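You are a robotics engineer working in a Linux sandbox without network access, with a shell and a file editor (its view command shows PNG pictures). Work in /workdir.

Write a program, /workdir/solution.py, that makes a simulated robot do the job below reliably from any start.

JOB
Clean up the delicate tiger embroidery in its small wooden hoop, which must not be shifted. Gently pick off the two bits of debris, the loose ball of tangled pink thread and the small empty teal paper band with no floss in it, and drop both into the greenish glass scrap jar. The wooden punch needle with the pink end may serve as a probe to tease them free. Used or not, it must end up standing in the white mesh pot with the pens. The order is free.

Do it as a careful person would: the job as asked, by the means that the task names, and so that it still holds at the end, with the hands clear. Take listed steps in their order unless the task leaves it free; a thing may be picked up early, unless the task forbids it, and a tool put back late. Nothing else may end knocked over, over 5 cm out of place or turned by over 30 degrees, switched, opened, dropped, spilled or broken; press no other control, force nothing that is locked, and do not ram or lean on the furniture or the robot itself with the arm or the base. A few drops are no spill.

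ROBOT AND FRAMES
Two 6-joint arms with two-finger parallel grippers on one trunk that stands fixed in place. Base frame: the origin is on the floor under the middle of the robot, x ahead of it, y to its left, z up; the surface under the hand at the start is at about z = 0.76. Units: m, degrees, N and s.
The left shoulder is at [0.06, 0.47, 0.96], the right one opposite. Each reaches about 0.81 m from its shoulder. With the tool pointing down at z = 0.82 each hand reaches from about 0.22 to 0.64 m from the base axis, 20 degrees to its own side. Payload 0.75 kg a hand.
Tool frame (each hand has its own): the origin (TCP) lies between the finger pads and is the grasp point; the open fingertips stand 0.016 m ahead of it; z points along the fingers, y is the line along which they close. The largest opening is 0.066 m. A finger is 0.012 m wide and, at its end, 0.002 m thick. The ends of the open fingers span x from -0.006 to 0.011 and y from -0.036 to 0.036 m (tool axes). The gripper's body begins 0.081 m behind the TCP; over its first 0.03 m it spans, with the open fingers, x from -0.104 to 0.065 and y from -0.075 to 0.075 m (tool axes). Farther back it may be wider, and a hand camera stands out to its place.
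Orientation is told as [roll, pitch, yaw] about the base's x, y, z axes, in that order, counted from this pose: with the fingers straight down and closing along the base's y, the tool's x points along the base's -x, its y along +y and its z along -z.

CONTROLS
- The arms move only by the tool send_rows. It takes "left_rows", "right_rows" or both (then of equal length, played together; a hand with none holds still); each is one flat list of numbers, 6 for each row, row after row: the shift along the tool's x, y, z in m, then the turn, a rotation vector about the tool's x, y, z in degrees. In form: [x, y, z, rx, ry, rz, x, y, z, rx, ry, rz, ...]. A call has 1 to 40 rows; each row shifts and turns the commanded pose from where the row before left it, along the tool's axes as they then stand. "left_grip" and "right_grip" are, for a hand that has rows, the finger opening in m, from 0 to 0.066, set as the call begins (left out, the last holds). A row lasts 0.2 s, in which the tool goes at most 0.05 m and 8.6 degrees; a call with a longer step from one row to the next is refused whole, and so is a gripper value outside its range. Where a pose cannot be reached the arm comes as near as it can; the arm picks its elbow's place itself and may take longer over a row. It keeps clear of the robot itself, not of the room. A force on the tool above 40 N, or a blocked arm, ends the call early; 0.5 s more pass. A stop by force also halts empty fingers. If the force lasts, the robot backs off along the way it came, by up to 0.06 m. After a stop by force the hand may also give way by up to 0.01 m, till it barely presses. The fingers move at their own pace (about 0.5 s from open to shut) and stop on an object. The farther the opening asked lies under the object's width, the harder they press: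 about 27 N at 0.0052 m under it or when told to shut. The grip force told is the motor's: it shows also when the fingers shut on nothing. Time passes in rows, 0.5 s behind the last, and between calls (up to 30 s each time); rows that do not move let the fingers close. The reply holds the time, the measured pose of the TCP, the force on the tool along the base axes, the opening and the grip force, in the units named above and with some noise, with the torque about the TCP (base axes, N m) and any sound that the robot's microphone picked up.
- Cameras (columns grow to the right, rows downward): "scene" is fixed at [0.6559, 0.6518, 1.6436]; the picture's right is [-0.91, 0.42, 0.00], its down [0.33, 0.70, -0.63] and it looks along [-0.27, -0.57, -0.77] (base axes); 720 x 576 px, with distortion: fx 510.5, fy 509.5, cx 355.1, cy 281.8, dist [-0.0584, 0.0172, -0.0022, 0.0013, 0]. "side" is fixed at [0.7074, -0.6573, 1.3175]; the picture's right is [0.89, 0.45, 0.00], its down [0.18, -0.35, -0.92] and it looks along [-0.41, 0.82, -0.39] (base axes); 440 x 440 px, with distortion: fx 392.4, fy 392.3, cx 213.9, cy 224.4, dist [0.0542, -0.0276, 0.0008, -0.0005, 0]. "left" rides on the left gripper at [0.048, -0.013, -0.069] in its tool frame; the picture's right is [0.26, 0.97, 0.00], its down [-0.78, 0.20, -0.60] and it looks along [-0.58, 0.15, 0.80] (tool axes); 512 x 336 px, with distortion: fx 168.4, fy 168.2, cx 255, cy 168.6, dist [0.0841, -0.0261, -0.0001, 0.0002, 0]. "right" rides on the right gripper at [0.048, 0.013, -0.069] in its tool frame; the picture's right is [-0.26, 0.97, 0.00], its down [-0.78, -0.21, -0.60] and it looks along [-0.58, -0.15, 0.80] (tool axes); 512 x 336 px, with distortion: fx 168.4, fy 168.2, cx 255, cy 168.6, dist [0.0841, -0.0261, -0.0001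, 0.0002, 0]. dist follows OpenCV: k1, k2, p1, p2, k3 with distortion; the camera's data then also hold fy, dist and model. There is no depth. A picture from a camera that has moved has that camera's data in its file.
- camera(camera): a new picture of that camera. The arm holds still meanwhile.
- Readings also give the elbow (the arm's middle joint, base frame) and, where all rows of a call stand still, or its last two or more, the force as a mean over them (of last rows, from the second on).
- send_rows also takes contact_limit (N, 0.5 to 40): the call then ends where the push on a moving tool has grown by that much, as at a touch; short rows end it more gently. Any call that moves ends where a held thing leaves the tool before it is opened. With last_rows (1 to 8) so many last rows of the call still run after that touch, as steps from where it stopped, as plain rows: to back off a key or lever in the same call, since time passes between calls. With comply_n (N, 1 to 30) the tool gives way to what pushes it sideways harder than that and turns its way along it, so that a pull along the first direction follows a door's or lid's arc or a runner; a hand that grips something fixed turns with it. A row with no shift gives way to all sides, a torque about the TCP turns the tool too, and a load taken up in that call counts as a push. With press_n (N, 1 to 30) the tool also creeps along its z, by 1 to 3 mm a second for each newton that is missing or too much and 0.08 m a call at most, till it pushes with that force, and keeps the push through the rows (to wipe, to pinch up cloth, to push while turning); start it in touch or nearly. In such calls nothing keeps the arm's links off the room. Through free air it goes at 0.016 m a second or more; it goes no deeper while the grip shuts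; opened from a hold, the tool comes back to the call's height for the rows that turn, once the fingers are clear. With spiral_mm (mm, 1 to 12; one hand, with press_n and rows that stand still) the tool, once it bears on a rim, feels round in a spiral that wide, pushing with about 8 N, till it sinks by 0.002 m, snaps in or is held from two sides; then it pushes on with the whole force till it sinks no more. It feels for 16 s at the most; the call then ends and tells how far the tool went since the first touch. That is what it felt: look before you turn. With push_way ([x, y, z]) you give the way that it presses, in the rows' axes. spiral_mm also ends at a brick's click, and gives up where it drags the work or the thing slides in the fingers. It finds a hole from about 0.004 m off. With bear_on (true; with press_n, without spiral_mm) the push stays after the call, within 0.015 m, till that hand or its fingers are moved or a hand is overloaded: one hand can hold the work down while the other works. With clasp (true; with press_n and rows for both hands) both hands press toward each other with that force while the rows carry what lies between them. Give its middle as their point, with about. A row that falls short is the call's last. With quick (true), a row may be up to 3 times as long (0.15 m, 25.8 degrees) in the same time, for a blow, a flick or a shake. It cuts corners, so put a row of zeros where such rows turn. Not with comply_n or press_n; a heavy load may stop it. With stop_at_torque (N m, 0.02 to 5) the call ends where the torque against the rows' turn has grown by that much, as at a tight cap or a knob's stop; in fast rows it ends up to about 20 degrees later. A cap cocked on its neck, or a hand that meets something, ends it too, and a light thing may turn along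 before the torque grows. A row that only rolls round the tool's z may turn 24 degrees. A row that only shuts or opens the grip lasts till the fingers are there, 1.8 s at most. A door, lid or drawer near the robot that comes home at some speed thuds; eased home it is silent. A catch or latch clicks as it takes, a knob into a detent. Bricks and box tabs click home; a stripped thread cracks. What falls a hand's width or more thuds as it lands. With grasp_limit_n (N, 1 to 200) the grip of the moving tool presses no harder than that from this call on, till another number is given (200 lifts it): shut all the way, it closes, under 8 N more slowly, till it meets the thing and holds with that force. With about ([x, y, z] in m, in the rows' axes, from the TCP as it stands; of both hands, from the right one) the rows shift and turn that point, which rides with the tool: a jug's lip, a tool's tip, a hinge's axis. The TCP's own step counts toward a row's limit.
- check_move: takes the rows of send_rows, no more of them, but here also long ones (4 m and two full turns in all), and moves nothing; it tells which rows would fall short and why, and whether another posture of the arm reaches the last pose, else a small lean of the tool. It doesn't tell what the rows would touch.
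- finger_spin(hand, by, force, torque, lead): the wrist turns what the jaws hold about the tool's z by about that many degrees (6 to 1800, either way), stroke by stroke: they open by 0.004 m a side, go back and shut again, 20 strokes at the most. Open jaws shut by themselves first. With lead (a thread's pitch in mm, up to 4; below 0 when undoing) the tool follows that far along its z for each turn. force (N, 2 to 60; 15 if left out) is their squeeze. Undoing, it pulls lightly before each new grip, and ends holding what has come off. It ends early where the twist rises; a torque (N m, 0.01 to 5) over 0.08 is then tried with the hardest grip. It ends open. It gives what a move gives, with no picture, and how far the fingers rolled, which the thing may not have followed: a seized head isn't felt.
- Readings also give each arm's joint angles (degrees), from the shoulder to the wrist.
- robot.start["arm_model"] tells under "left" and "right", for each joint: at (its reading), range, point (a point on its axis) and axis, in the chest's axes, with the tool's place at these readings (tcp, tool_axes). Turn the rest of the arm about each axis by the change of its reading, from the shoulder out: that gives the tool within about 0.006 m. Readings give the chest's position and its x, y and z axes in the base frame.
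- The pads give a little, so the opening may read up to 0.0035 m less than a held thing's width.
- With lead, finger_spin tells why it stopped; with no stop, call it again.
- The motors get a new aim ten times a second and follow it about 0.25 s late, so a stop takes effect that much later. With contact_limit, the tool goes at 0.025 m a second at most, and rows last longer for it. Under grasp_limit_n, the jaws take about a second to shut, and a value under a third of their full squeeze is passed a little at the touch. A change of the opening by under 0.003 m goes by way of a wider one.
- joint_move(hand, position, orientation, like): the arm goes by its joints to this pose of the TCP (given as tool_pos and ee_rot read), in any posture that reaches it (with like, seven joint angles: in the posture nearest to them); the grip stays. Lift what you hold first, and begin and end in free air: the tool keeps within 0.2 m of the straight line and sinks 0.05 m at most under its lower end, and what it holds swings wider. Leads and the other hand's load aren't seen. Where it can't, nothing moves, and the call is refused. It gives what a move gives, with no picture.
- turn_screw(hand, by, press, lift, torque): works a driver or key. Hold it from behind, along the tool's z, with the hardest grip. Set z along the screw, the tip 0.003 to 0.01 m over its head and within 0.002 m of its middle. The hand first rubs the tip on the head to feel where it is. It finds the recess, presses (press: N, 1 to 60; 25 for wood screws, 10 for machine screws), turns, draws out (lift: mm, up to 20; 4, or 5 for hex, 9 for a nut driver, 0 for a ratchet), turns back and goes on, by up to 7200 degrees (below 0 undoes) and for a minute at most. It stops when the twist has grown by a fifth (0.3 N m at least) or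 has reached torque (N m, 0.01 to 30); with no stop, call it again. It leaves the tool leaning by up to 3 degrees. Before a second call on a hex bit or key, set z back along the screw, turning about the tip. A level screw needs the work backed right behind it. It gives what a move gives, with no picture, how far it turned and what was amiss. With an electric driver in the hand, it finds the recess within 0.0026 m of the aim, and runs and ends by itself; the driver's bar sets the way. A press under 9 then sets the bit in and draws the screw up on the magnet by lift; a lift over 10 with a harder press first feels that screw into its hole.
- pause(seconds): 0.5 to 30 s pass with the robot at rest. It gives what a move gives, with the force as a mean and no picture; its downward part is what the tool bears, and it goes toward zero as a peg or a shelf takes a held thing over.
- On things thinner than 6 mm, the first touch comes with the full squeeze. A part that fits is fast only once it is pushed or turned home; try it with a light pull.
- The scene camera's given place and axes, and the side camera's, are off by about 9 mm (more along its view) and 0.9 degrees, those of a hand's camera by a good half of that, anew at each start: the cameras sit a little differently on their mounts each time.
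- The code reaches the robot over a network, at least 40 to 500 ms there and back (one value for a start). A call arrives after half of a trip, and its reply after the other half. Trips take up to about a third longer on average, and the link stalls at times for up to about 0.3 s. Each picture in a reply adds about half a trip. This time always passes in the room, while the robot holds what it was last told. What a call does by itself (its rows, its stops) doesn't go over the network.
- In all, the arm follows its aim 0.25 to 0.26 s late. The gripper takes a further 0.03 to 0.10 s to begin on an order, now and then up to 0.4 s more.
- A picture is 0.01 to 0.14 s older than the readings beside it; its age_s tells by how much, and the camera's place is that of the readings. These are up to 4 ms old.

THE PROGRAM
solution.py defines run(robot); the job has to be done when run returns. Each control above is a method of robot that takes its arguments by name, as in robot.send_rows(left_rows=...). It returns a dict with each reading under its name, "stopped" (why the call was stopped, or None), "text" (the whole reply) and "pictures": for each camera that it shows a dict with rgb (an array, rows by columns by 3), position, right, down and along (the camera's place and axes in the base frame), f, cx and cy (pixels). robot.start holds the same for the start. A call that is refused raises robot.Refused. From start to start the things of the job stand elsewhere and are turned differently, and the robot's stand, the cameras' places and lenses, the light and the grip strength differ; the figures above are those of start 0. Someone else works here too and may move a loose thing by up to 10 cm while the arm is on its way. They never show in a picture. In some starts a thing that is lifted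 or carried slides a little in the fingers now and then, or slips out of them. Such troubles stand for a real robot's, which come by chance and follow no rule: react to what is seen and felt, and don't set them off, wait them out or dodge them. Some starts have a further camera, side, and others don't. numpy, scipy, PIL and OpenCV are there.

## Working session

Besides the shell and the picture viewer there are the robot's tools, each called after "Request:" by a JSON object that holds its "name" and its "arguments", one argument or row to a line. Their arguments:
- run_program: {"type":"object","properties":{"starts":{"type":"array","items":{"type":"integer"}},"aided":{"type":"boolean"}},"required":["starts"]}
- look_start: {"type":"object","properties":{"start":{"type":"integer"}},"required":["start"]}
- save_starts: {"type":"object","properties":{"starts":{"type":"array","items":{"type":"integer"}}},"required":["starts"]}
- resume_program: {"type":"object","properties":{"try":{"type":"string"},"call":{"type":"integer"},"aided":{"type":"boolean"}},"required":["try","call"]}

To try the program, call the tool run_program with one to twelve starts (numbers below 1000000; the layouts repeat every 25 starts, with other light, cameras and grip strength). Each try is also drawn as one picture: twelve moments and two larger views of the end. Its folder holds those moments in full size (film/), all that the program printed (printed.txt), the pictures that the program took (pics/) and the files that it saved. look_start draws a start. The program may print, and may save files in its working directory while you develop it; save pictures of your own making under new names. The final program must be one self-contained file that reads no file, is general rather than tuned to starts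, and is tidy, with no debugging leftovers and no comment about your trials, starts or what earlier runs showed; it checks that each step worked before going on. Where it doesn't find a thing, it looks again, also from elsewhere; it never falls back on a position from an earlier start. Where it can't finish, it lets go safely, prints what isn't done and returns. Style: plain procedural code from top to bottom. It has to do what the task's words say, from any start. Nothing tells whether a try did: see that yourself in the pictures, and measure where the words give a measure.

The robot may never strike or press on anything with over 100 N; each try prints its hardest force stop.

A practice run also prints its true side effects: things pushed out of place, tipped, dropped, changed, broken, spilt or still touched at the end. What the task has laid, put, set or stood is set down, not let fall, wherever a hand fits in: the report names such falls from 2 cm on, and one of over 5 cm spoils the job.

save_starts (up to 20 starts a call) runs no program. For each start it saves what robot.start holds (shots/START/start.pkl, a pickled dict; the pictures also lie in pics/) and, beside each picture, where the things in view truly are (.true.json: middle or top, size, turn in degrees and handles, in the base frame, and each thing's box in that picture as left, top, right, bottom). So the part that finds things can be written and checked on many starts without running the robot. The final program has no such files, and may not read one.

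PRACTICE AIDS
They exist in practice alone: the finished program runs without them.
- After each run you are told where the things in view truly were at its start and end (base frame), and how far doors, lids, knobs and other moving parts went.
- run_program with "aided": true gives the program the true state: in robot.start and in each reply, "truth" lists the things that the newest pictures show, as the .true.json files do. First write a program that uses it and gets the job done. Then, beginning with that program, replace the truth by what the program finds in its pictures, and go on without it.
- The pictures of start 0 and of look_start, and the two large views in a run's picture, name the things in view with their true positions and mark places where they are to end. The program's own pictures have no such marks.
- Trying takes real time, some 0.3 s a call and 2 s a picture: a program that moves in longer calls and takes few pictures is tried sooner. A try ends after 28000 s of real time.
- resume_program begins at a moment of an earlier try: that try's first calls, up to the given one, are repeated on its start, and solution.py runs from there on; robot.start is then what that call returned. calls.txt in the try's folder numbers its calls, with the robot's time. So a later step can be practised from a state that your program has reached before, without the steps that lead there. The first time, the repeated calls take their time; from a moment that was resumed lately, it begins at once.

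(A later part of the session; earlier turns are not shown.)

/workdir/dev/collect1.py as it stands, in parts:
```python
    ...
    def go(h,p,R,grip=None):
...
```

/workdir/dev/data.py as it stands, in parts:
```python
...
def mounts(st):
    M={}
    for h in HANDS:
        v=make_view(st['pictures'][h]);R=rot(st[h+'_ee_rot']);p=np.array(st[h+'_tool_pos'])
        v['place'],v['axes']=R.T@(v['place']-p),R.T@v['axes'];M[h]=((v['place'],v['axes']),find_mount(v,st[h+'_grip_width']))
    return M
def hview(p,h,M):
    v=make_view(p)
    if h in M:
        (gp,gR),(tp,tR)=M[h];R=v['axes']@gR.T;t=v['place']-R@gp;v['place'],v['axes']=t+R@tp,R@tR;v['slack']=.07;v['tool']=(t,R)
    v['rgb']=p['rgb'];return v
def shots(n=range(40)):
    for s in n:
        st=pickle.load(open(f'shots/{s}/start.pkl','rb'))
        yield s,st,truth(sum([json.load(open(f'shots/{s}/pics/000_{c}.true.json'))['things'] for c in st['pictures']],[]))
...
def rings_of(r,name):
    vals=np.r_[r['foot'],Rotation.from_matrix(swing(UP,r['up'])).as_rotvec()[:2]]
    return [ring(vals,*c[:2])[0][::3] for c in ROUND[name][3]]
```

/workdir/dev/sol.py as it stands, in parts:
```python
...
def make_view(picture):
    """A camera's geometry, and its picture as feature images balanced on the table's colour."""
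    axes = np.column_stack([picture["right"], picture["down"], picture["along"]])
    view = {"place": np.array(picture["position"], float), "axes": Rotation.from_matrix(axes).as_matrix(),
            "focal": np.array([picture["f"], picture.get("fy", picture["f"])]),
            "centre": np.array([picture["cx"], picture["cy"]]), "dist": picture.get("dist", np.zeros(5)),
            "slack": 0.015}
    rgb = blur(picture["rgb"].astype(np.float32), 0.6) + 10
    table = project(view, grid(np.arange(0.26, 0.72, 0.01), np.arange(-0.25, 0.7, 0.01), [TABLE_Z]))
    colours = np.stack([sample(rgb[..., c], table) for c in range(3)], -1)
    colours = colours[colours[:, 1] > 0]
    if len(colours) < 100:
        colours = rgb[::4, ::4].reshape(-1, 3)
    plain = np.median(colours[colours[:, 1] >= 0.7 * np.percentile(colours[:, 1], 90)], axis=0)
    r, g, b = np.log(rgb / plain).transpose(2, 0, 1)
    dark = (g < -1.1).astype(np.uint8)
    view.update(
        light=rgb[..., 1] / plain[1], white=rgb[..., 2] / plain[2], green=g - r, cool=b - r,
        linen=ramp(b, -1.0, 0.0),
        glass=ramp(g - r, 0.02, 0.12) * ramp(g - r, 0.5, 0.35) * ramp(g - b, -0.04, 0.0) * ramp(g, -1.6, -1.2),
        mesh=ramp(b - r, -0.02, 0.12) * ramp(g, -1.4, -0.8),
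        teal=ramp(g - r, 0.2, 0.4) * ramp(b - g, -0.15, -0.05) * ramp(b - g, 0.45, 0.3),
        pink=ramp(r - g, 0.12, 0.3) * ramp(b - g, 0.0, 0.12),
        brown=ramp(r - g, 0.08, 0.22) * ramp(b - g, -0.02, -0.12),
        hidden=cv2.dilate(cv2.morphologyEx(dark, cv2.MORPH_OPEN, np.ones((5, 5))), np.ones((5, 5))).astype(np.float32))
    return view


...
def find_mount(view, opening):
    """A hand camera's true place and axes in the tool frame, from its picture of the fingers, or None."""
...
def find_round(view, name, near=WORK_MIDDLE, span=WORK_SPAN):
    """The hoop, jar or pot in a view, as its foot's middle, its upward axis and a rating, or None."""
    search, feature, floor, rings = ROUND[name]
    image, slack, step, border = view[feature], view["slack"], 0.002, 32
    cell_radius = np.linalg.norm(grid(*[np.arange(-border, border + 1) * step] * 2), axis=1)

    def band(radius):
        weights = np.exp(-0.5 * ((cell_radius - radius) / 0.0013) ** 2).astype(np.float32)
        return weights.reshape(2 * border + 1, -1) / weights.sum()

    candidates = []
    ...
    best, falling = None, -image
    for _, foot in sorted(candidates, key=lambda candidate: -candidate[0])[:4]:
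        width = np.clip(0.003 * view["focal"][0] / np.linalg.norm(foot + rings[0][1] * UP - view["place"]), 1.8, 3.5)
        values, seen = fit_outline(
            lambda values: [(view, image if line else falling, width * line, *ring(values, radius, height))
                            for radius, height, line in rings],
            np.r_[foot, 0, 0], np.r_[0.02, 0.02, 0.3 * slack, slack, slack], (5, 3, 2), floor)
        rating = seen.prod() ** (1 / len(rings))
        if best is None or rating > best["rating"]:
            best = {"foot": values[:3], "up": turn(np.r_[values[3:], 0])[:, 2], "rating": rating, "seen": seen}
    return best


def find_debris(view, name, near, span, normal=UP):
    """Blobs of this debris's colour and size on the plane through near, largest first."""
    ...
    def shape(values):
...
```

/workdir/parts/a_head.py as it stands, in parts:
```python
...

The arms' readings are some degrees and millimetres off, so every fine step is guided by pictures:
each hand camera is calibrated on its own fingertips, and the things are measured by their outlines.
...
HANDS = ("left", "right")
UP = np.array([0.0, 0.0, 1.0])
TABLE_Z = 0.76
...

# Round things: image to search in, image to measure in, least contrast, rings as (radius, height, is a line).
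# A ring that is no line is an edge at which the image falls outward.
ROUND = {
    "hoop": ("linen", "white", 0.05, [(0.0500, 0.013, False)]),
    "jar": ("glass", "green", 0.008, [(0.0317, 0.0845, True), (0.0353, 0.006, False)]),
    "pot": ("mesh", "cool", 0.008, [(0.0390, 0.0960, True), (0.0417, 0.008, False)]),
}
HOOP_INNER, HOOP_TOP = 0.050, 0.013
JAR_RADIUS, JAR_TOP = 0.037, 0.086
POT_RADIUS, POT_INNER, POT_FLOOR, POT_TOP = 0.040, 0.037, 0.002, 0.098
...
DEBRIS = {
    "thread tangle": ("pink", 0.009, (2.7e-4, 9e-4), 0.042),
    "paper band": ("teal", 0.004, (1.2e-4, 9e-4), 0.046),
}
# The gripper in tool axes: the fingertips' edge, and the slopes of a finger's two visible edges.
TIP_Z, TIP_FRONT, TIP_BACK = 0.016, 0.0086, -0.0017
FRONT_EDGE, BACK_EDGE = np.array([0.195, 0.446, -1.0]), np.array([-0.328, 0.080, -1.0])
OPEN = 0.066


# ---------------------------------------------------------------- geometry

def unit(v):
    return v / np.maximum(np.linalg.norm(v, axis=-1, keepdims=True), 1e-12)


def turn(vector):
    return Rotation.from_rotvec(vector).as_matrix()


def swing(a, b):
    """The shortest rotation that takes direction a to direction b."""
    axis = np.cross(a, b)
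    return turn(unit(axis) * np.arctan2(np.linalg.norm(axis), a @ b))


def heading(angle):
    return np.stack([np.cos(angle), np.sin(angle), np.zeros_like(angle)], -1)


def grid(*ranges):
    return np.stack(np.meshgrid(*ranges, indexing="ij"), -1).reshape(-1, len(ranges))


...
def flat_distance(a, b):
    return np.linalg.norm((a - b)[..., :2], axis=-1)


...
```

View /workdir/out/a.png

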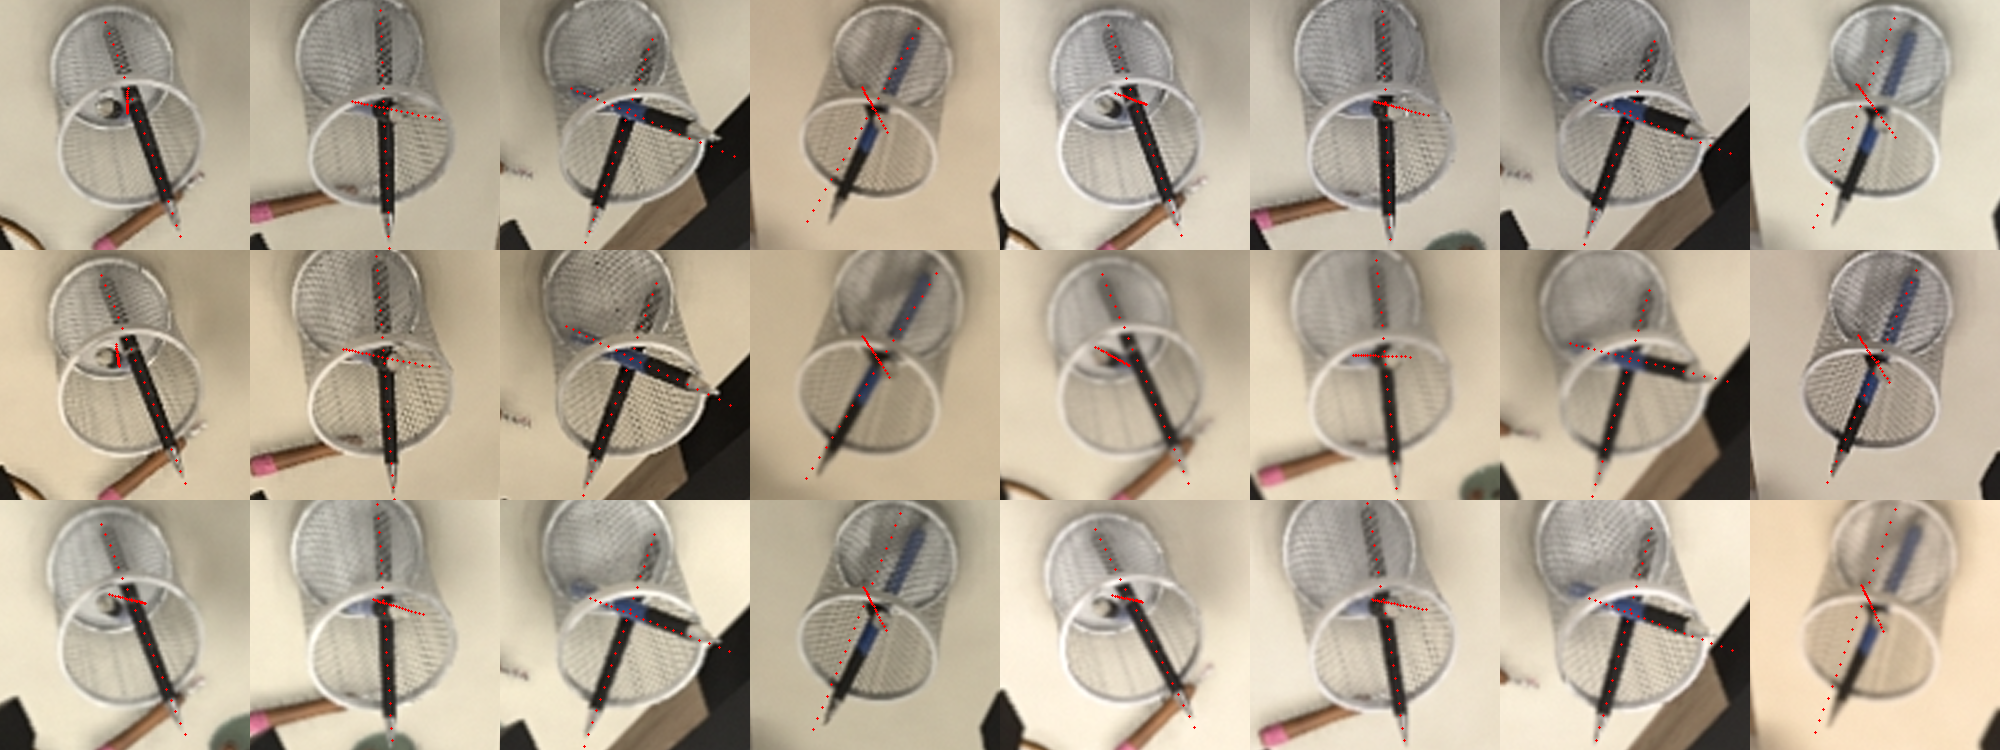

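```bash
cd /workdir && python3 - <<'EOF'
import re
s=open('parts/a_head.py').read()
s=s.replace('''OPEN = 0.066
''','''OPEN = 0.066

# The arms: links, usable joint ranges, and how far a joint's command runs ahead of it, falling and rising.
SHOULDER = {"left": np.array([0.06, 0.47, 0.96]), "right": np.array([0.06, -0.47, 0.96])}
UPPER_ARM, FOREARM, HAND_LENGTH = 0.3059, 0.3, 0.2
WRIST_AXES = np.array([[0.0, 0.0, -1.0], [0.0, 1.0, 0.0], [1.0, 0.0, 0.0]])
JOINT_LOW, JOINT_HIGH = np.array([-110, 10, 20, -165, 20, -165]), np.array([110, 130, 145, 165, 122, 165])
LEAD_FALLING, LEAD_RISING = np.array([-0.1, -0.5, -0.55, -0.15, -0.25, -0.15]), np.array([0.1, 1.1, 0.2, 0.15, 0.25, 0.15])
DOWN = np.diag([-1.0, 1.0, -1.0])
TRAVEL_Z = 0.96
''')
s=s.replace('(2.7e-4, 9e-4)','(1.8e-4, 9e-4)')
s=s.replace('''"white", 0.05, [''','''"white", 0.05, 0.6, [''').replace('''"green", 0.008, [''','''"green", 0.008, 0.42, [''').replace('''"cool", 0.008, [''','''"cool", 0.008, 0.45, [''')
s=s.replace('least contrast, rings as (radius, height, is a line).\n# A ring','least contrast, least rating, and rings as\n# (radius, height, is a line). A ring')
open('parts/a_head.py','w').write(s)
s=open('parts/b_pic.py').read()
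s=s.replace('search, feature, floor, rings = ROUND[name]','search, feature, floor, least, rings = ROUND[name]')
s=s.replace('''        if best is None or rating > best["rating"]:
            best = {"foot": values[:3], "up": turn(np.r_[values[3:], 0])[:, 2], "rating": rating, "seen": seen}
''','''        if rating > (best["rating"] if best else least):
            best = {"foot": values[:3], "up": turn(np.r_[values[3:], 0])[:, 2], "rating": rating}
''')
s=s.replace('''    dark = (g < -1.1).astype(np.uint8)
''','').replace(''',
        hidden=cv2.dilate(cv2.morphologyEx(dark, cv2.MORPH_OPEN, np.ones((5, 5))), np.ones((5, 5))).astype(np.float32))''',')')
open('parts/b_pic.py','w').write(s)
s=open('dev/data.py').read().replace('ROUND[name][3]','ROUND[name][4]');open('dev/data.py','w').write(s)
EOF
cat > parts/d_arm.py <<'EOF'
# ---------------------------------------------------------------- the arms

def joints(hand, place, axes):
    """Joint angles for tool poses: azimuth, upper arm's rise, elbow's bend, and the wrist's three."""
    wrist = place - HAND_LENGTH * axes[..., 2] - SHOULDER[hand]
    reach = np.clip(np.linalg.norm(wrist, axis=-1), 0.05, UPPER_ARM + FOREARM - 1e-4)
    azimuth = np.arctan2(wrist[..., 1], wrist[..., 0])
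    rise = np.arcsin(unit(wrist)[..., 2]) + np.arccos((UPPER_ARM ** 2 + reach ** 2 - FOREARM ** 2) / (2 * UPPER_ARM * reach))
    bend = np.arccos((reach ** 2 - UPPER_ARM ** 2 - FOREARM ** 2) / (2 * UPPER_ARM * FOREARM))
    forearm = Rotation.from_euler("ZY", np.stack([azimuth, bend - rise], -1))
    wrist_angles = (forearm.inv() * Rotation.from_matrix(axes @ WRIST_AXES)).as_euler("XYX")
    return np.degrees(np.concatenate([np.stack([azimuth, rise, bend], -1), wrist_angles], -1))


def tool_at(hand, angles):
    """The tool's place and axes at these joint angles."""
    upper, forearm = (Rotation.from_euler("ZY", [angles[0], bend - angles[1]], degrees=True).as_matrix()
                      for bend in (0, angles[2]))
    axes = forearm @ Rotation.from_euler("XYX", angles[3:], degrees=True).as_matrix() @ WRIST_AXES.T
    return SHOULDER[hand] + UPPER_ARM * upper[:, 0] + FOREARM * forearm[:, 0] + HAND_LENGTH * axes[:, 2], axes


def joint_room(hand, place, axes):
    """How many degrees the tightest joint has left at these poses; below zero they are out of reach."""
    angles = joints(hand, place, axes)
    return np.minimum(angles - JOINT_LOW, JOINT_HIGH - angles).min(-1)


def pose(rig, hand):
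    reading = rig["reading"]
    return (np.array(reading[hand + "_tool_pos"]),
            Rotation.from_euler("xyz", reading[hand + "_ee_rot"], degrees=True).as_matrix() @ DOWN)


def opening(rig, hand):
    return rig["reading"][hand + "_grip_width"]


def send(rig, hand, rows, **options):
    rig["reading"] = rig["robot"].send_rows(**{hand + "_rows": np.ravel(rows).tolist()}, **options)
    return not rig["reading"]["stopped"]


def grip(rig, hand, width, limit=200):
    send(rig, hand, np.zeros((2, 6)), grasp_limit_n=limit, **{hand + "_grip": float(width)})


def drive(rig, hand, place, axes, pace=0.03):
    """Move in a straight line from the measured pose, leading each joint through its friction's dead band.

    The pace is the length of a row. Returns False if the move was stopped.
    """
    here, turned = pose(rig, hand)
    first, last = joints(hand, here, turned), joints(hand, place, axes)
    count = 2 + int(max(np.linalg.norm(place - here) / pace, abs(last - first).max() / (150 * pace)))
    before, lead, rows = first, rig["lead"][hand], []
    aim_place, aim_axes = tool_at(hand, first + lead)
    for share in np.linspace(0, 1, count + 1)[1:]:
        angles = joints(hand, here + share * (place - here), tool_at(hand, first + share * (last - first))[1])
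        rate = (angles - before) * count
        before, lead = angles, np.where(abs(rate) < 0.06, lead, np.where(rate > 0, LEAD_RISING, LEAD_FALLING))
        next_place, next_axes = tool_at(hand, angles + lead)
        parts = 1 + int(max(np.linalg.norm(next_place - aim_place) / 0.045,
                            Rotation.from_matrix(aim_axes.T @ next_axes).magnitude() / 0.14))
        shift, twist = (next_place - aim_place) / parts, Rotation.from_matrix(aim_axes.T @ next_axes).as_rotvec() / parts
        for _ in range(parts):
            rows.append(np.r_[shift @ aim_axes, np.degrees(twist)])
            aim_place, aim_axes = aim_place + shift, aim_axes @ turn(twist)
    rig["lead"][hand] = lead
    rows += [np.zeros(6)] * 2
    return all(send(rig, hand, rows[start:start + 40]) for start in range(0, len(rows), 40))


def travel(rig, hand, place, axes, height=TRAVEL_Z):
    """Go up, across above everything on the table, and down to a pose. Returns whether the tool is there."""
    here, turned = pose(rig, hand)
    across = flat_distance(here, place) > 0.03
    if across and here[2] < height - 0.015 and not drive(rig, hand, np.r_[here[:2], height], turned):
        return False
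    if across and place[2] < height and not drive(rig, hand, np.r_[place[:2], height], axes):
        return False
    return drive(rig, hand, place, axes) and np.linalg.norm(pose(rig, hand)[0] - place) < 0.03


def park(rig, hand):
    return travel(rig, hand, SHOULDER[hand] + [0.26, 0.0, 0.09], DOWN)


def gripper_points(width):
    """Points all over the fingers and the gripper's body, in tool axes."""
    back, across, outward, side = grid(np.linspace(0, 0.097, 14), np.linspace(0, 1, 4), [0, 0.5, 1], [-1, 1]).T
    fingers = np.column_stack([(TIP_FRONT + 0.2 * back) * across + (TIP_BACK - 0.33 * back) * (1 - across),
                               side * (width / 2 + outward * (0.002 + 0.45 * back)), TIP_Z - back])
    rail = grid([-0.035, 0, 0.035], np.linspace(-0.075, 0.075, 9), [-0.081, -0.11])
    cameras = grid([-0.104, -0.08, -0.055, 0.065], np.linspace(-0.04, 0.04, 5), [-0.081, -0.11, -0.14])
    return np.concatenate([fingers, rail, cameras])


def clearance(points, cylinders):
    """How far each set of points stays from upright cylinders, given as (foot, radius, height)."""
    least = np.ones(points.shape[:-2])
    for foot, radius, height in cylinders:
        gap = np.maximum(flat_distance(points, foot) - radius, points[..., 2] - foot[2] - height)
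        least = np.minimum(least, gap.min(-1))
    return least


def placed(points, places, axes):
    return places[..., None, :] + points @ np.swapaxes(axes, -1, -2)


def reaching_down(forward, pitch, roll=0.0):
    """Tool axes whose fingers close across `forward`, pitched toward it and then rolled about it (radians)."""
    across = np.cross(UP, forward)
    level = np.stack([-forward, across, np.broadcast_to(-UP, across.shape)], -1)
    return turn(np.asarray(roll)[..., None] * forward) @ turn(-np.asarray(pitch)[..., None] * across) @ level


# ---------------------------------------------------------------- looking

def hand_view(rig, hand, picture):
    """A hand camera's view from its true mount, which is measured at the first chance."""
    view = make_view(picture)
    told_place, told_axes = rig["told mount"][hand]
    axes = view["axes"] @ told_axes.T
    place = view["place"] - axes @ told_place
    if rig["mount"][hand] is None and opening(rig, hand) > 0.04:
        rig["mount"][hand] = find_mount(dict(view, place=told_place, axes=told_axes), opening(rig, hand))
    true_place, true_axes = rig["mount"][hand] or rig["told mount"][hand]
    return dict(view, place=place + axes @ true_place, axes=axes @ true_axes, slack=0.07)


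def look(rig, camera):
    picture = rig["robot"].camera(camera=camera)["pictures"][camera]
    return hand_view(rig, camera, picture) if camera in HANDS else make_view(picture)


def set_up(robot):
    rig = {"robot": robot, "reading": robot.start, "lead": {}, "told mount": {}, "mount": {}, "known": {},
           "fixed": [camera for camera in robot.start["pictures"] if camera not in HANDS]}
    for hand in HANDS:
        view, (place, axes) = make_view(robot.start["pictures"][hand]), pose(rig, hand)
        rig["told mount"][hand] = (view["place"] - place) @ axes, axes.T @ view["axes"]
        rig["lead"][hand], rig["mount"][hand] = np.zeros(6), None
    return rig


def nearest_hand(place):
    return min(HANDS, key=lambda hand: flat_distance(place, SHOULDER[hand]))


def other(hand):
    return HANDS[1 - HANDS.index(hand)]


def above(hand, place):
    """Axes for a tool at this place: as steep as the arm reaches with ease."""
    axes = reaching_down(unit((place - SHOULDER[hand]) * [1, 1, 0]), np.radians(np.arange(0, 60, 3.0)))
    return axes[np.minimum(joint_room(hand, place, axes), 20).argmax()]


def hover(rig, hand, target, height):
    """Point the tool at a place from this far above it, and take a picture."""
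    axes = above(hand, target + height * UP)
    travel(rig, hand, target - height * axes[:, 2] / -axes[2, 2], axes)
    return look(rig, hand)


def views_all_over(rig):
    """Views of the whole table: from the fixed cameras, then from both hands at several places."""
    for hand in HANDS:
        if pose(rig, hand)[0][2] < 1.0 or abs(pose(rig, hand)[0][1]) < 0.4:
            park(rig, hand)
    for camera in rig["fixed"]:
        yield look(rig, camera)
    for x, y in ((0.45, 0.25), (0.6, 0.35), (0.35, 0.45), (0.45, 0.05), (0.45, -0.1), (0.5, -0.35)):
        target = np.array([x, y, TABLE_Z])
        park(rig, other(nearest_hand(target)))
        yield hover(rig, nearest_hand(target), target, 0.26)


def locate(rig, name):
    """Search everywhere for a round thing and note roughly where it stands."""
    found = next(filter(None, (find_round(view, name) for view in views_all_over(rig))), None)
    if found:
        rig["known"][name] = np.r_[found["foot"][:2], TABLE_Z]
    return found is not None


def obstacles(rig):
    sizes = {"jar": (JAR_RADIUS, JAR_TOP), "pot": (POT_RADIUS + 0.012, POT_TOP + 0.03)}
    return [(rig["known"][name], *size) for name, size in sizes.items() if name in rig["known"]]


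EOF
cat > dev/hook.py <<'EOF'


# ---- development hook (never in the final file)
import pickle as _pk, time as _tm
np.set_printoptions(suppress=True, linewidth=200, precision=4)
_run = run
class _Spy:
    def __init__(s, robot): s.r = robot; s.start = robot.start; s.Refused = robot.Refused; s.log = [('start', {}, robot.start)]
    def __getattr__(s, n):
        f = getattr(s.r, n)
        def g(**kw):
            r = f(**kw); s.log.append((n, kw, r))
            if r.get('stopped'): print('  STOP', len(s.log) - 1, r['stopped'][:110])
            return r
        return g
def run(robot):
    s = _Spy(robot)
    try: _run(s)
    finally: _pk.dump((s.log, _NOTES), open('log.pkl', 'wb'))
_NOTES = []
def note(*a): _NOTES.append(a)
EOF
cat > dev/build.sh <<'EOF'
cd /workdir; cat parts/[a-y]_*.py > dev/sol.py
case "$1" in
 final) cp dev/sol.py solution.py;;
 dev) cat dev/sol.py $2 dev/hook.py > solution.py;;
esac
EOF
sh dev/build.sh; cat > dev/t7.py <<'EOF'
from data import *
for s,st,T in shots():
    M=mounts(st)
    print(s,[M[h][1] is not None for h in HANDS],end=' ')
    for c in st['pictures']:
        if c in HANDS: continue
        v=hview(st['pictures'][c],c,M)
        for n in ROUND:
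            r=find_round(v,n)
            print(n[0], '-' if r is None else '%d/%.2f'%(flat_distance(r['foot'],T[n])*1e3,r['rating']),end=' ')
        print('|',end='')
    print()
EOF
time python3 dev/t7.py
```

```text
0 [True, True] h 21/0.89 j 23/0.82 p 22/0.87 |h 6/0.94 j 3/0.69 p 11/0.90 |
1 [True, True] h 6/1.00 j 15/0.78 p 6/0.87 |h 12/0.90 j 20/0.68 p 8/0.86 |
2 [True, True] h 12/1.00 j 12/0.93 p 9/0.82 |h 13/0.94 j 19/0.63 p 11/0.85 |
3 [True, True] h 9/1.00 j 10/0.87 p 10/0.88 |h 18/0.83 j 3/0.56 p 10/0.81 |
4 [True, True] h 3/1.00 j 2/0.83 p 8/0.81 |h 9/0.90 j 10/0.73 p 17/0.86 |
5 [True, True] h 13/0.99 j 14/0.72 p 17/0.88 |h 7/0.94 j 9/0.60 p 7/0.81 |
6 [True, True] h 16/1.00 j 22/0.78 p 20/0.81 |h 3/0.93 j 10/0.55 p 4/0.83 |
7 [True, True] h 19/1.00 j 15/0.76 p 14/0.81 |h 4/1.00 j 13/0.66 p 5/0.85 |
8 [True, True] h 19/0.99 j 16/0.83 p 16/0.84 |h 16/0.97 j 19/0.57 p 25/0.71 |
9 [True, True] h 15/0.99 j 19/0.78 p 18/0.86 |h 13/0.94 j 14/0.64 p 17/0.90 |
10 [True, True] h 32/0.99 j 35/0.85 p 37/0.85 |h 6/0.92 j 5/0.62 p 7/0.76 |
11 [True, True] h 10/1.00 j 4/0.84 p 12/0.78 |h 14/1.00 j 14/0.48 p 21/0.79 |
12 [True, True] h 12/1.00 j 10/0.84 p 8/0.80 |h 9/0.94 j 7/0.66 p 11/0.81 |
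13 [True, True] h 16/0.99 j 11/0.80 p 12/0.80 |h 15/0.87 j 30/0.70 p 22/0.83 |
14 [True, True] h 8/0.98 j 7/0.80 p 13/0.89 |h 19/0.93 j 19/0.62 p 16/0.81 |
15 [True, True] h 19/1.00 j 19/0.95 p 15/0.79 |h 4/0.91 j 4/0.59 p 5/0.81 |
16 [True, True] h 3/0.99 j 2/0.62 p 5/0.82 |h 10/0.93 j 22/0.58 p 13/0.79 |
17 [True, True] h 21/0.93 j 16/0.89 p 17/0.87 |h 6/1.00 j 7/0.70 p 12/0.76 |
18 [True, True] h 14/1.00 j 15/0.84 p 12/0.81 |h 4/0.92 j - p 7/0.73 |
19 [True, True] h 19/1.00 j 25/0.89 p 29/0.87 |h 16/0.90 j - p 4/0.85 |
20 [True, True] h 34/0.97 j 34/0.79 p 46/0.88 |h 11/0.93 j 18/0.67 p 10/0.89 |
21 [True, True] h 14/0.84 j 14/0.81 p 17/0.89 |h 7/0.90 j 14/0.62 p 11/0.75 |
22 [True, True] h 11/1.00 j 11/0.81 p 11/0.89 |h 5/0.97 j 10/0.55 p 8/0.73 |
23 [True, True] h 4/0.99 j 0/0.84 p 4/0.84 |h 5/0.90 j 10/0.57 p 5/0.79 |
24 [True, True] h 16/1.00 j 16/0.72 p 19/0.81 |h 6/0.93 j 14/0.56 p 11/0.89 |
25 [True, True] h 4/0.97 j 5/0.87 p 6/0.86 |h 14/0.93 j 9/0.67 p - |
26 [True, True] h 19/1.00 j 17/0.76 p 16/0.79 |h 13/0.93 j 21/0.67 p 10/0.86 |
27 [True, True] h 21/1.00 j 19/0.78 p 16/0.79 |h 9/1.00 j 10/0.71 p 26/0.83 |
28 [True, True] h 23/0.90 j 22/0.71 p 29/0.88 |h 6/0.93 j 1/0.74 p 7/0.91 |
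29 [True, True] h 31/0.98 j 33/0.85 p 25/0.79 |h 17/0.87 j 15/0.66 p 14/0.78 |
30 [True, True] h 11/0.99 j 12/0.85 p 4/0.72 |h 3/0.93 j 20/0.58 p - |
31 [True, True] h 24/0.99 j 16/0.72 p 9/0.76 |h 5/0.87 j 8/0.57 p 7/0.83 |
32 [True, True] h 14/0.92 j 15/0.85 p 15/0.89 |h 15/0.86 j 27/0.49 p 1/0.85 |
33 [True, True] h 27/0.83 j 23/0.77 p 19/0.92 |h 7/0.94 j 11/0.57 p 6/0.88 |
34 [True, True] h 29/0.99 j 23/0.86 p 24/0.81 |h 0/0.98 j 1/0.54 p 8/0.85 |
35 [True, True] h 14/1.00 j 16/0.82 p 18/0.82 |h 2/0.89 j 2/0.76 p - |
36 [True, True] h 22/1.00 j 27/0.71 p 20/0.85 |h 1/0.93 j 8/0.68 p 6/0.90 |
37 [True, True] h 12/0.98 j 13/0.88 p 11/0.75 |h 8/0.90 j 6/0.60 p 9/0.80 |
38 [True, True] h 12/1.00 j 11/0.86 p 10/0.82 |h 11/0.97 j 15/0.74 p 13/0.79 |
39 [True, True] h 20/0.91 j 18/0.75 p 18/0.91 |h 9/0.94 j 12/0.75 p 6/0.82 |
real	2m13.490s
user	2m48.003s
sys	0m15.643s
```

```bash
cd /workdir && python3 - <<'EOF'
s=open('parts/a_head.py').read()
s=s.replace('HOOP_INNER, HOOP_TOP = 0.050, 0.013','HOOP_INNER, HOOP_CLOTH, HOOP_TOP = 0.050, 0.012, 0.013')
s=s.replace('TIP_Z, TIP_FRONT, TIP_BACK = 0.016, 0.0086, -0.0017','TIP_Z, TIP_FRONT, TIP_BACK, PAD_X = 0.016, 0.0086, -0.0017, 0.003')
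open('parts/a_head.py','w').write(s)
EOF
cat > parts/e_debris.py <<'EOF'
# ---------------------------------------------------------------- the debris

def pinch_place(axes, width, middle, floor, up=UP):
    """The tool's place with `middle` between the pads and the lowest fingertip level with the point `floor`."""
    tips = grid([TIP_BACK, TIP_FRONT], [-width / 2 - 0.002, width / 2 + 0.002], [TIP_Z])
    place = middle - PAD_X * axes[..., 0]
    excess = ((placed(tips, place, axes) - floor) @ up).min(-1)
    return place - (excess / (axes[..., 2] @ up))[..., None] * axes[..., 2]


def debris_in_hoop(view, hoop, name):
    cloth = hoop["foot"] + HOOP_CLOTH * hoop["up"]
    bits = find_debris(view, name, cloth, HOOP_INNER + 0.01, hoop["up"])
    return next((dict(bit, up=hoop["up"]) for bit in bits if flat_distance(bit["foot"], cloth) < HOOP_INNER), None)


def sight_debris(rig, view, name, near):
    """The debris in a close view: in the hoop, or on the table if that is where `near` lies."""
    if near[2] == TABLE_Z:
        bits = find_debris(view, name, near, 0.03)
        return dict(bits[0], foot=np.r_[bits[0]["foot"][:2], TABLE_Z], up=UP) if bits else None
    hoop = find_round(view, "hoop", near, 0.07)
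    note("hoop", hoop, pose(rig, "left"))
    return hoop and debris_in_hoop(view, hoop, name)


def debris_grasp(rig, hand, name, bit):
    """The steepest tool axes that close along a side of the debris and keep clear of jar and pot."""
    _, height, _, width = DEBRIS[name]
    outward = (bit["foot"] - SHOULDER[hand]) * [1, 1, 0]
    side = np.arctan2(bit["way"][1], bit["way"][0]) if name == "paper band" else 0.0
    yaw, pitch = grid(side + np.radians(np.arange(0, 360, 90 if name == "paper band" else 10)), np.radians(np.arange(-30, 46, 3))).T
    axes = reaching_down(heading(yaw), pitch)
    places = pinch_place(axes, width, bit["foot"] + height * UP, bit["foot"])
    room = np.minimum(joint_room(hand, places, axes), joint_room(hand, places + 0.05 * UP, axes))
    gap = clearance(placed(gripper_points(width), places, axes), obstacles(rig))
    merit = np.minimum(room, 20) + 1000 * np.minimum(gap, 0.02) - 30 * abs(pitch) + 3 * heading(yaw) @ unit(outward)
    merit[(room < 0) | (gap < 0.004)] = -np.inf
    return axes[merit.argmax()] if np.isfinite(merit.max()) else None


def pick_debris(rig, hand, name, bit):
    """Close in on the debris picture by picture, pinch it softly and lift it. Returns whether it is held."""
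    _, height, _, width = DEBRIS[name]
    level_axes = debris_grasp(rig, hand, name, bit)
    if level_axes is None:
        return False
    grip(rig, hand, width)
    for stand_off in (0.06, 0.025, 0.008, 0.0):
        up = bit["up"]
        axes = swing(UP, up) @ level_axes
        place = pinch_place(axes, width, bit["foot"] + height * up, bit["foot"] + TIP_GAP * up, up)
        if not drive(rig, hand, place + stand_off * up, axes, 0.005 + stand_off / 3):
            return False
        note("drive", place + stand_off * up, axes, pose(rig, hand))
        if stand_off:
            seen = sight_debris(rig, look(rig, hand), name, bit["foot"])
            note("bit", seen)
            if seen is None or flat_distance(seen["foot"], bit["foot"]) > 0.006 + stand_off / 2:
                return False
            bit = seen
    note("bit", sight_debris(rig, look(rig, hand), name, bit["foot"]))
    grip(rig, hand, 0.0, PINCH_FORCE)
    note("width", opening(rig, hand), rig["reading"][hand + "_finger_force"])
    note("bit", sight_debris(rig, look(rig, hand), name, bit["foot"]))
    drive(rig, hand, pose(rig, hand)[0] + 0.03 * up, axes, 0.006)
    return opening(rig, hand) > 0.003


def drop_in_jar(rig, hand):
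    """Carry what the hand holds to the jar's mouth and let go. Returns False if it was not brought there."""
    mouth = rig["known"]["jar"] + JAR_TOP * UP
    axes = above(hand, mouth + 0.05 * UP)
    tips = axes @ [PAD_X, 0, TIP_Z]
    for stand_off, span in ((0.10, 0.16), (0.04, 0.03), (0.004, 0)):
        if not travel(rig, hand, mouth + stand_off * UP - tips, axes, 0.93):
            return False
        if span:
            jar = find_round(look(rig, hand), "jar", mouth, span)
            note("jar", jar)
            if jar is None:
                return False
            mouth = jar["foot"] + JAR_TOP * jar["up"]
    rig["known"]["jar"] = np.r_[mouth[:2], TABLE_Z]
    look(rig, hand)
    grip(rig, hand, opening(rig, hand) + 0.014)
    drive(rig, hand, mouth + 0.04 * UP - tips, axes)
    grip(rig, hand, OPEN)
    look(rig, hand)
    return True


EOF
cat > dev/main1.py <<'EOF'
TIP_GAP, PINCH_FORCE = 0.0015, 6
def run(robot):
    rig = set_up(robot)
    for name in ROUND:
        locate(rig, name)
    hand = nearest_hand(rig["known"]["hoop"])
    for name in DEBRIS:
        view = hover(rig, hand, rig["known"]["hoop"], 0.16)
        hoop = find_round(view, "hoop", rig["known"]["hoop"], 0.15)
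        bit = debris_in_hoop(view, hoop, name)
        ok = pick_debris(rig, hand, name, bit)
        print(name, ok, opening(rig, hand))
        if ok: print(drop_in_jar(rig, hand))
    park(rig, hand)
EOF
sh dev/build.sh dev dev/main1.py
```

```text
(no output)
```

Request:
{"name": "run_program", "arguments": {
  "starts": [0],
  "aided": true
}}

```text
start 0: the program did not end by itself; ended at 66 s after 45 calls; force stops 0; side effects: the physics blew up; hoop is still touched; picture: runs/007_start0/film.png
truly, at the start (base frame, m): thread tangle middle [0.654, 0.37, 0.781], turned 67.0 degrees; scrap jar middle [0.425, 0.175, 0.803], turned 156.0 degrees; empty skein band middle [0.646, 0.33, 0.775], turned -90.0 degrees; punch needle middle [0.414, 0.02, 0.769], turned -90.0 degrees; pen pot middle [0.35, -0.1, 0.809], turned -90.0 degrees; tiger embroidery hoop middle [0.664, 0.352, 0.767], turned -90.0 degrees; pen middle [0.343, -0.09, 0.823], turned 71.0 degrees; pen middle [0.35, -0.107, 0.823], turned -109.0 degrees; thread tangle middle [0.427, 0.158, 0.772], turned 156.0 degrees; thread tangle middle [0.409, 0.182, 0.772], turned 156.0 degrees; floss cone middle [0.565, -0.22, 0.824], turned -90.0 degrees; practice hoop middle [0.59, -0.048, 0.765], turned -70.0 degrees
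truly, parts that move: winder crank turns from 0 (shut) to 360 (open) degrees: 0 at the start, 0 to 0 on the way, 0 at the end; winder chuck turns from 0 (shut) to 360 (open) degrees: 0 at the start, 0 to 0 on the way, 0 at the end; hoop thumb screw turns from -360 (shut) to 360 (open) degrees: -0 at the start, -0 to -0 on the way, -0 at the end; practice hoop screw turns from -360 (shut) to 0 (open) degrees: 0 at the start, 0 to 0 on the way, 0 at the end
thread tangle True 0.0166
True
  STOP 45 stopped in row 1: the simulation cannot go on; the commanded pose is now the measured one
```

View /workdir/runs/007_start0/film.png

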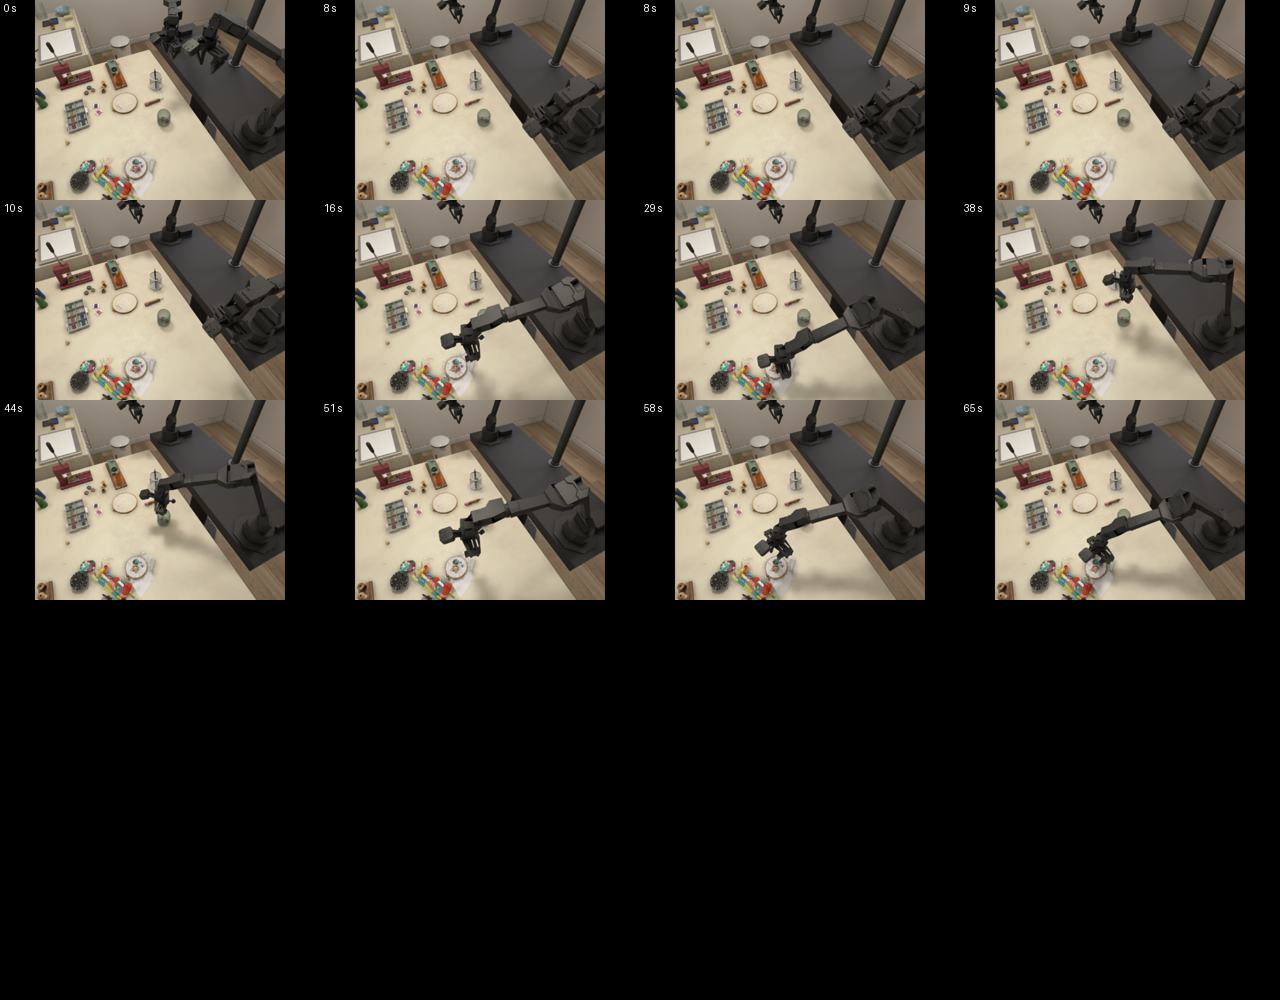

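```bash
cd /workdir && ls runs/007_start0 runs/007_start0/pics | head -70; cut -c1-200 runs/007_start0/calls.txt
```

```text
runs/007_start0:
calls.txt
film
film.png
pics
printed.txt
solution.py

runs/007_start0/pics:
000_left.json
000_left.png
000_right.json
000_right.png
000_scene.json
000_scene.png
000_side.json
000_side.png
004_scene.json
004_scene.png
005_scene.json
005_scene.png
006_scene.json
006_scene.png
010_left.json
010_left.png
013_left.json
013_left.png
016_left.json
016_left.png
018_left.json
018_left.png
020_left.json
020_left.png
023_left.json
023_left.png
028_left.json
028_left.png
030_left.json
030_left.png
032_left.json
032_left.png
037_left.json
037_left.png
042_left.json
042_left.png
046_left.json
046_left.png
048_left.json
048_left.png
050_left.json
050_left.png
053_left.json
053_left.png
1 3.4 s send_rows
2 7.7 s send_rows
3 7.8 s camera
4 8.8 s camera
5 10.2 s camera
6 14.4 s send_rows
7 16.0 s send_rows
8 16.1 s camera
9 18.3 s send_rows
10 20.3 s send_rows
11 20.4 s camera
12 22.5 s send_rows
13 22.6 s camera
14 24.7 s send_rows
15 24.8 s camera
16 26.7 s send_rows
17 26.8 s camera
18 29.3 s send_rows
19 29.4 s camera
20 32.2 s send_rows
21 34.2 s send_rows
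22 37.6 s send_rows
23 37.7 s camera
24 40.1 s send_rows
25 40.2 s camera
26 42.2 s send_rows
27 42.3 s camera
28 43.6 s send_rows
29 45.2 s send_rows
30 46.4 s send_rows
31 46.5 s camera
32 48.4 s send_rows
33 51.4 s send_rows
34 53.0 s send_rows
35 53.1 s camera
36 54.4 s send_rows
37 57.8 s send_rows
38 57.9 s camera
39 60.1 s send_rows
40 60.2 s camera
41 62.5 s send_rows
42 62.6 s camera
43 64.5 s send_rows
44 64.6 s camera
45 66.3 s send_rows
```

```bash
cd /workdir && cat > dev/sh.py <<'EOF'
import sys,glob,cv2,numpy as np
d=sys.argv[1];pat=sys.argv[2] if len(sys.argv)>2 else 'left'
fs=sorted(glob.glob(f'runs/{d}/pics/*{pat}*.png'))
if len(sys.argv)>3: fs=eval('fs['+sys.argv[3]+']')
ims=[]
for f in fs:
    im=cv2.imread(f)
    im=im[:260,76:436].copy() if im.shape[1]==512 else cv2.resize(im,(360,260))
    cv2.putText(im,f.split('/')[-1][:-4],(3,14),0,.5,(0,0,255),1);ims.append(im)
n=4;ims+=[ims[0]*0]*(-len(ims)%n);cv2.imwrite('out/a.png',np.vstack([np.hstack(ims[i:i+n]) for i in range(0,len(ims),n)]))
EOF
python3 dev/sh.py 007_start0 left 1:
```

```text
(no output)
```

View /workdir/out/a.png

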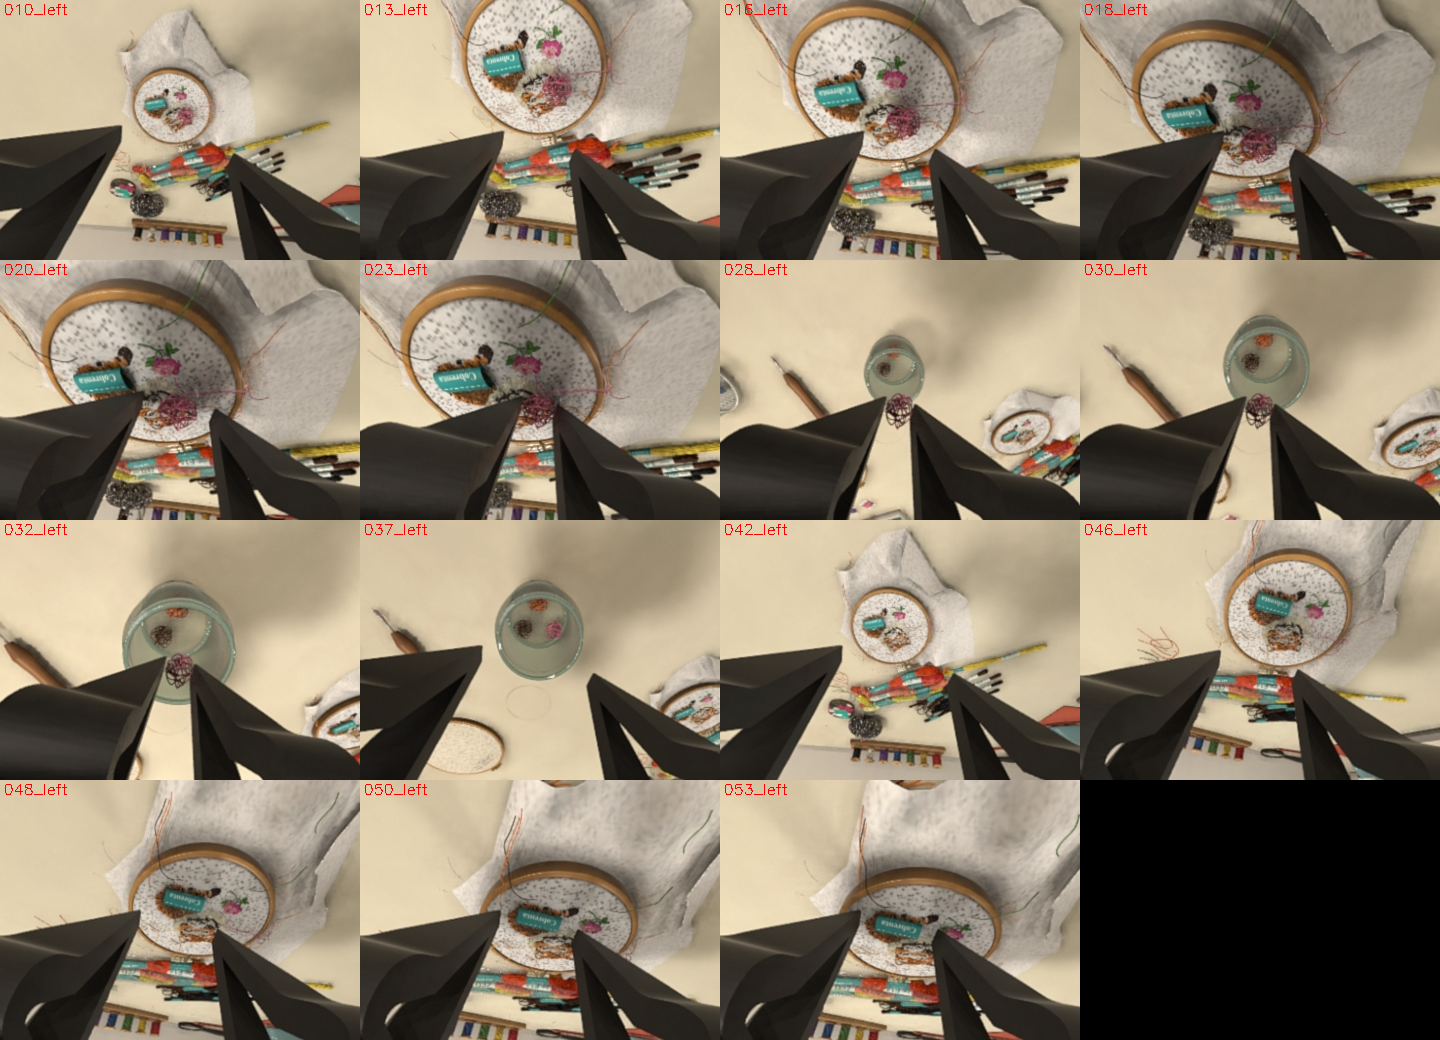

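```bash
cd /workdir && python3 - <<'EOF'
import cv2,numpy as np
ims=[]
for f,c in (('020',(181,125)),('050',(256,137)),('053',(254,146))):
    im=cv2.imread(f'runs/007_start0/pics/{f}_left.png');ims.append(cv2.resize(im[c[1]-40:c[1]+40,c[0]-55:c[0]+55],None,fx=5,fy=5,interpolation=cv2.INTER_CUBIC))
cv2.imwrite('out/a.png',np.hstack(ims))
s=open('dev/hook.py').read()
s=s.replace("r['stopped'][:110])","r['stopped'][:110]); _pk.dump((s.log, _NOTES), open('log.pkl', 'wb'))")
open('dev/hook.py','w').write(s)
EOF
cat > dev/main2.py <<'EOF'
def run(robot):
    st=robot.start
    print(st.keys())
    def show(r):
        print(r['left_tool_pos'],r['left_ee_rot'],r['left_grip_width'],r['left_finger_force'],r['left_ft_force'],r['stopped'],flush=True)
    def tr():
        r=robot.camera(camera='left')
        print([(t['name'][:9],t['centre'],t['size'],t['yaw'],t['tilt']) for t in r['truth'] if t['name'][:5] in('empty','tiger')],flush=True)
    for w in (.046,.038,.034,.031,.028,.025,.022):
        show(robot.send_rows(left_rows=[0]*12,left_grip=w));tr()
EOF
cp dev/main2.py solution.py
```

```text
(no output)
```

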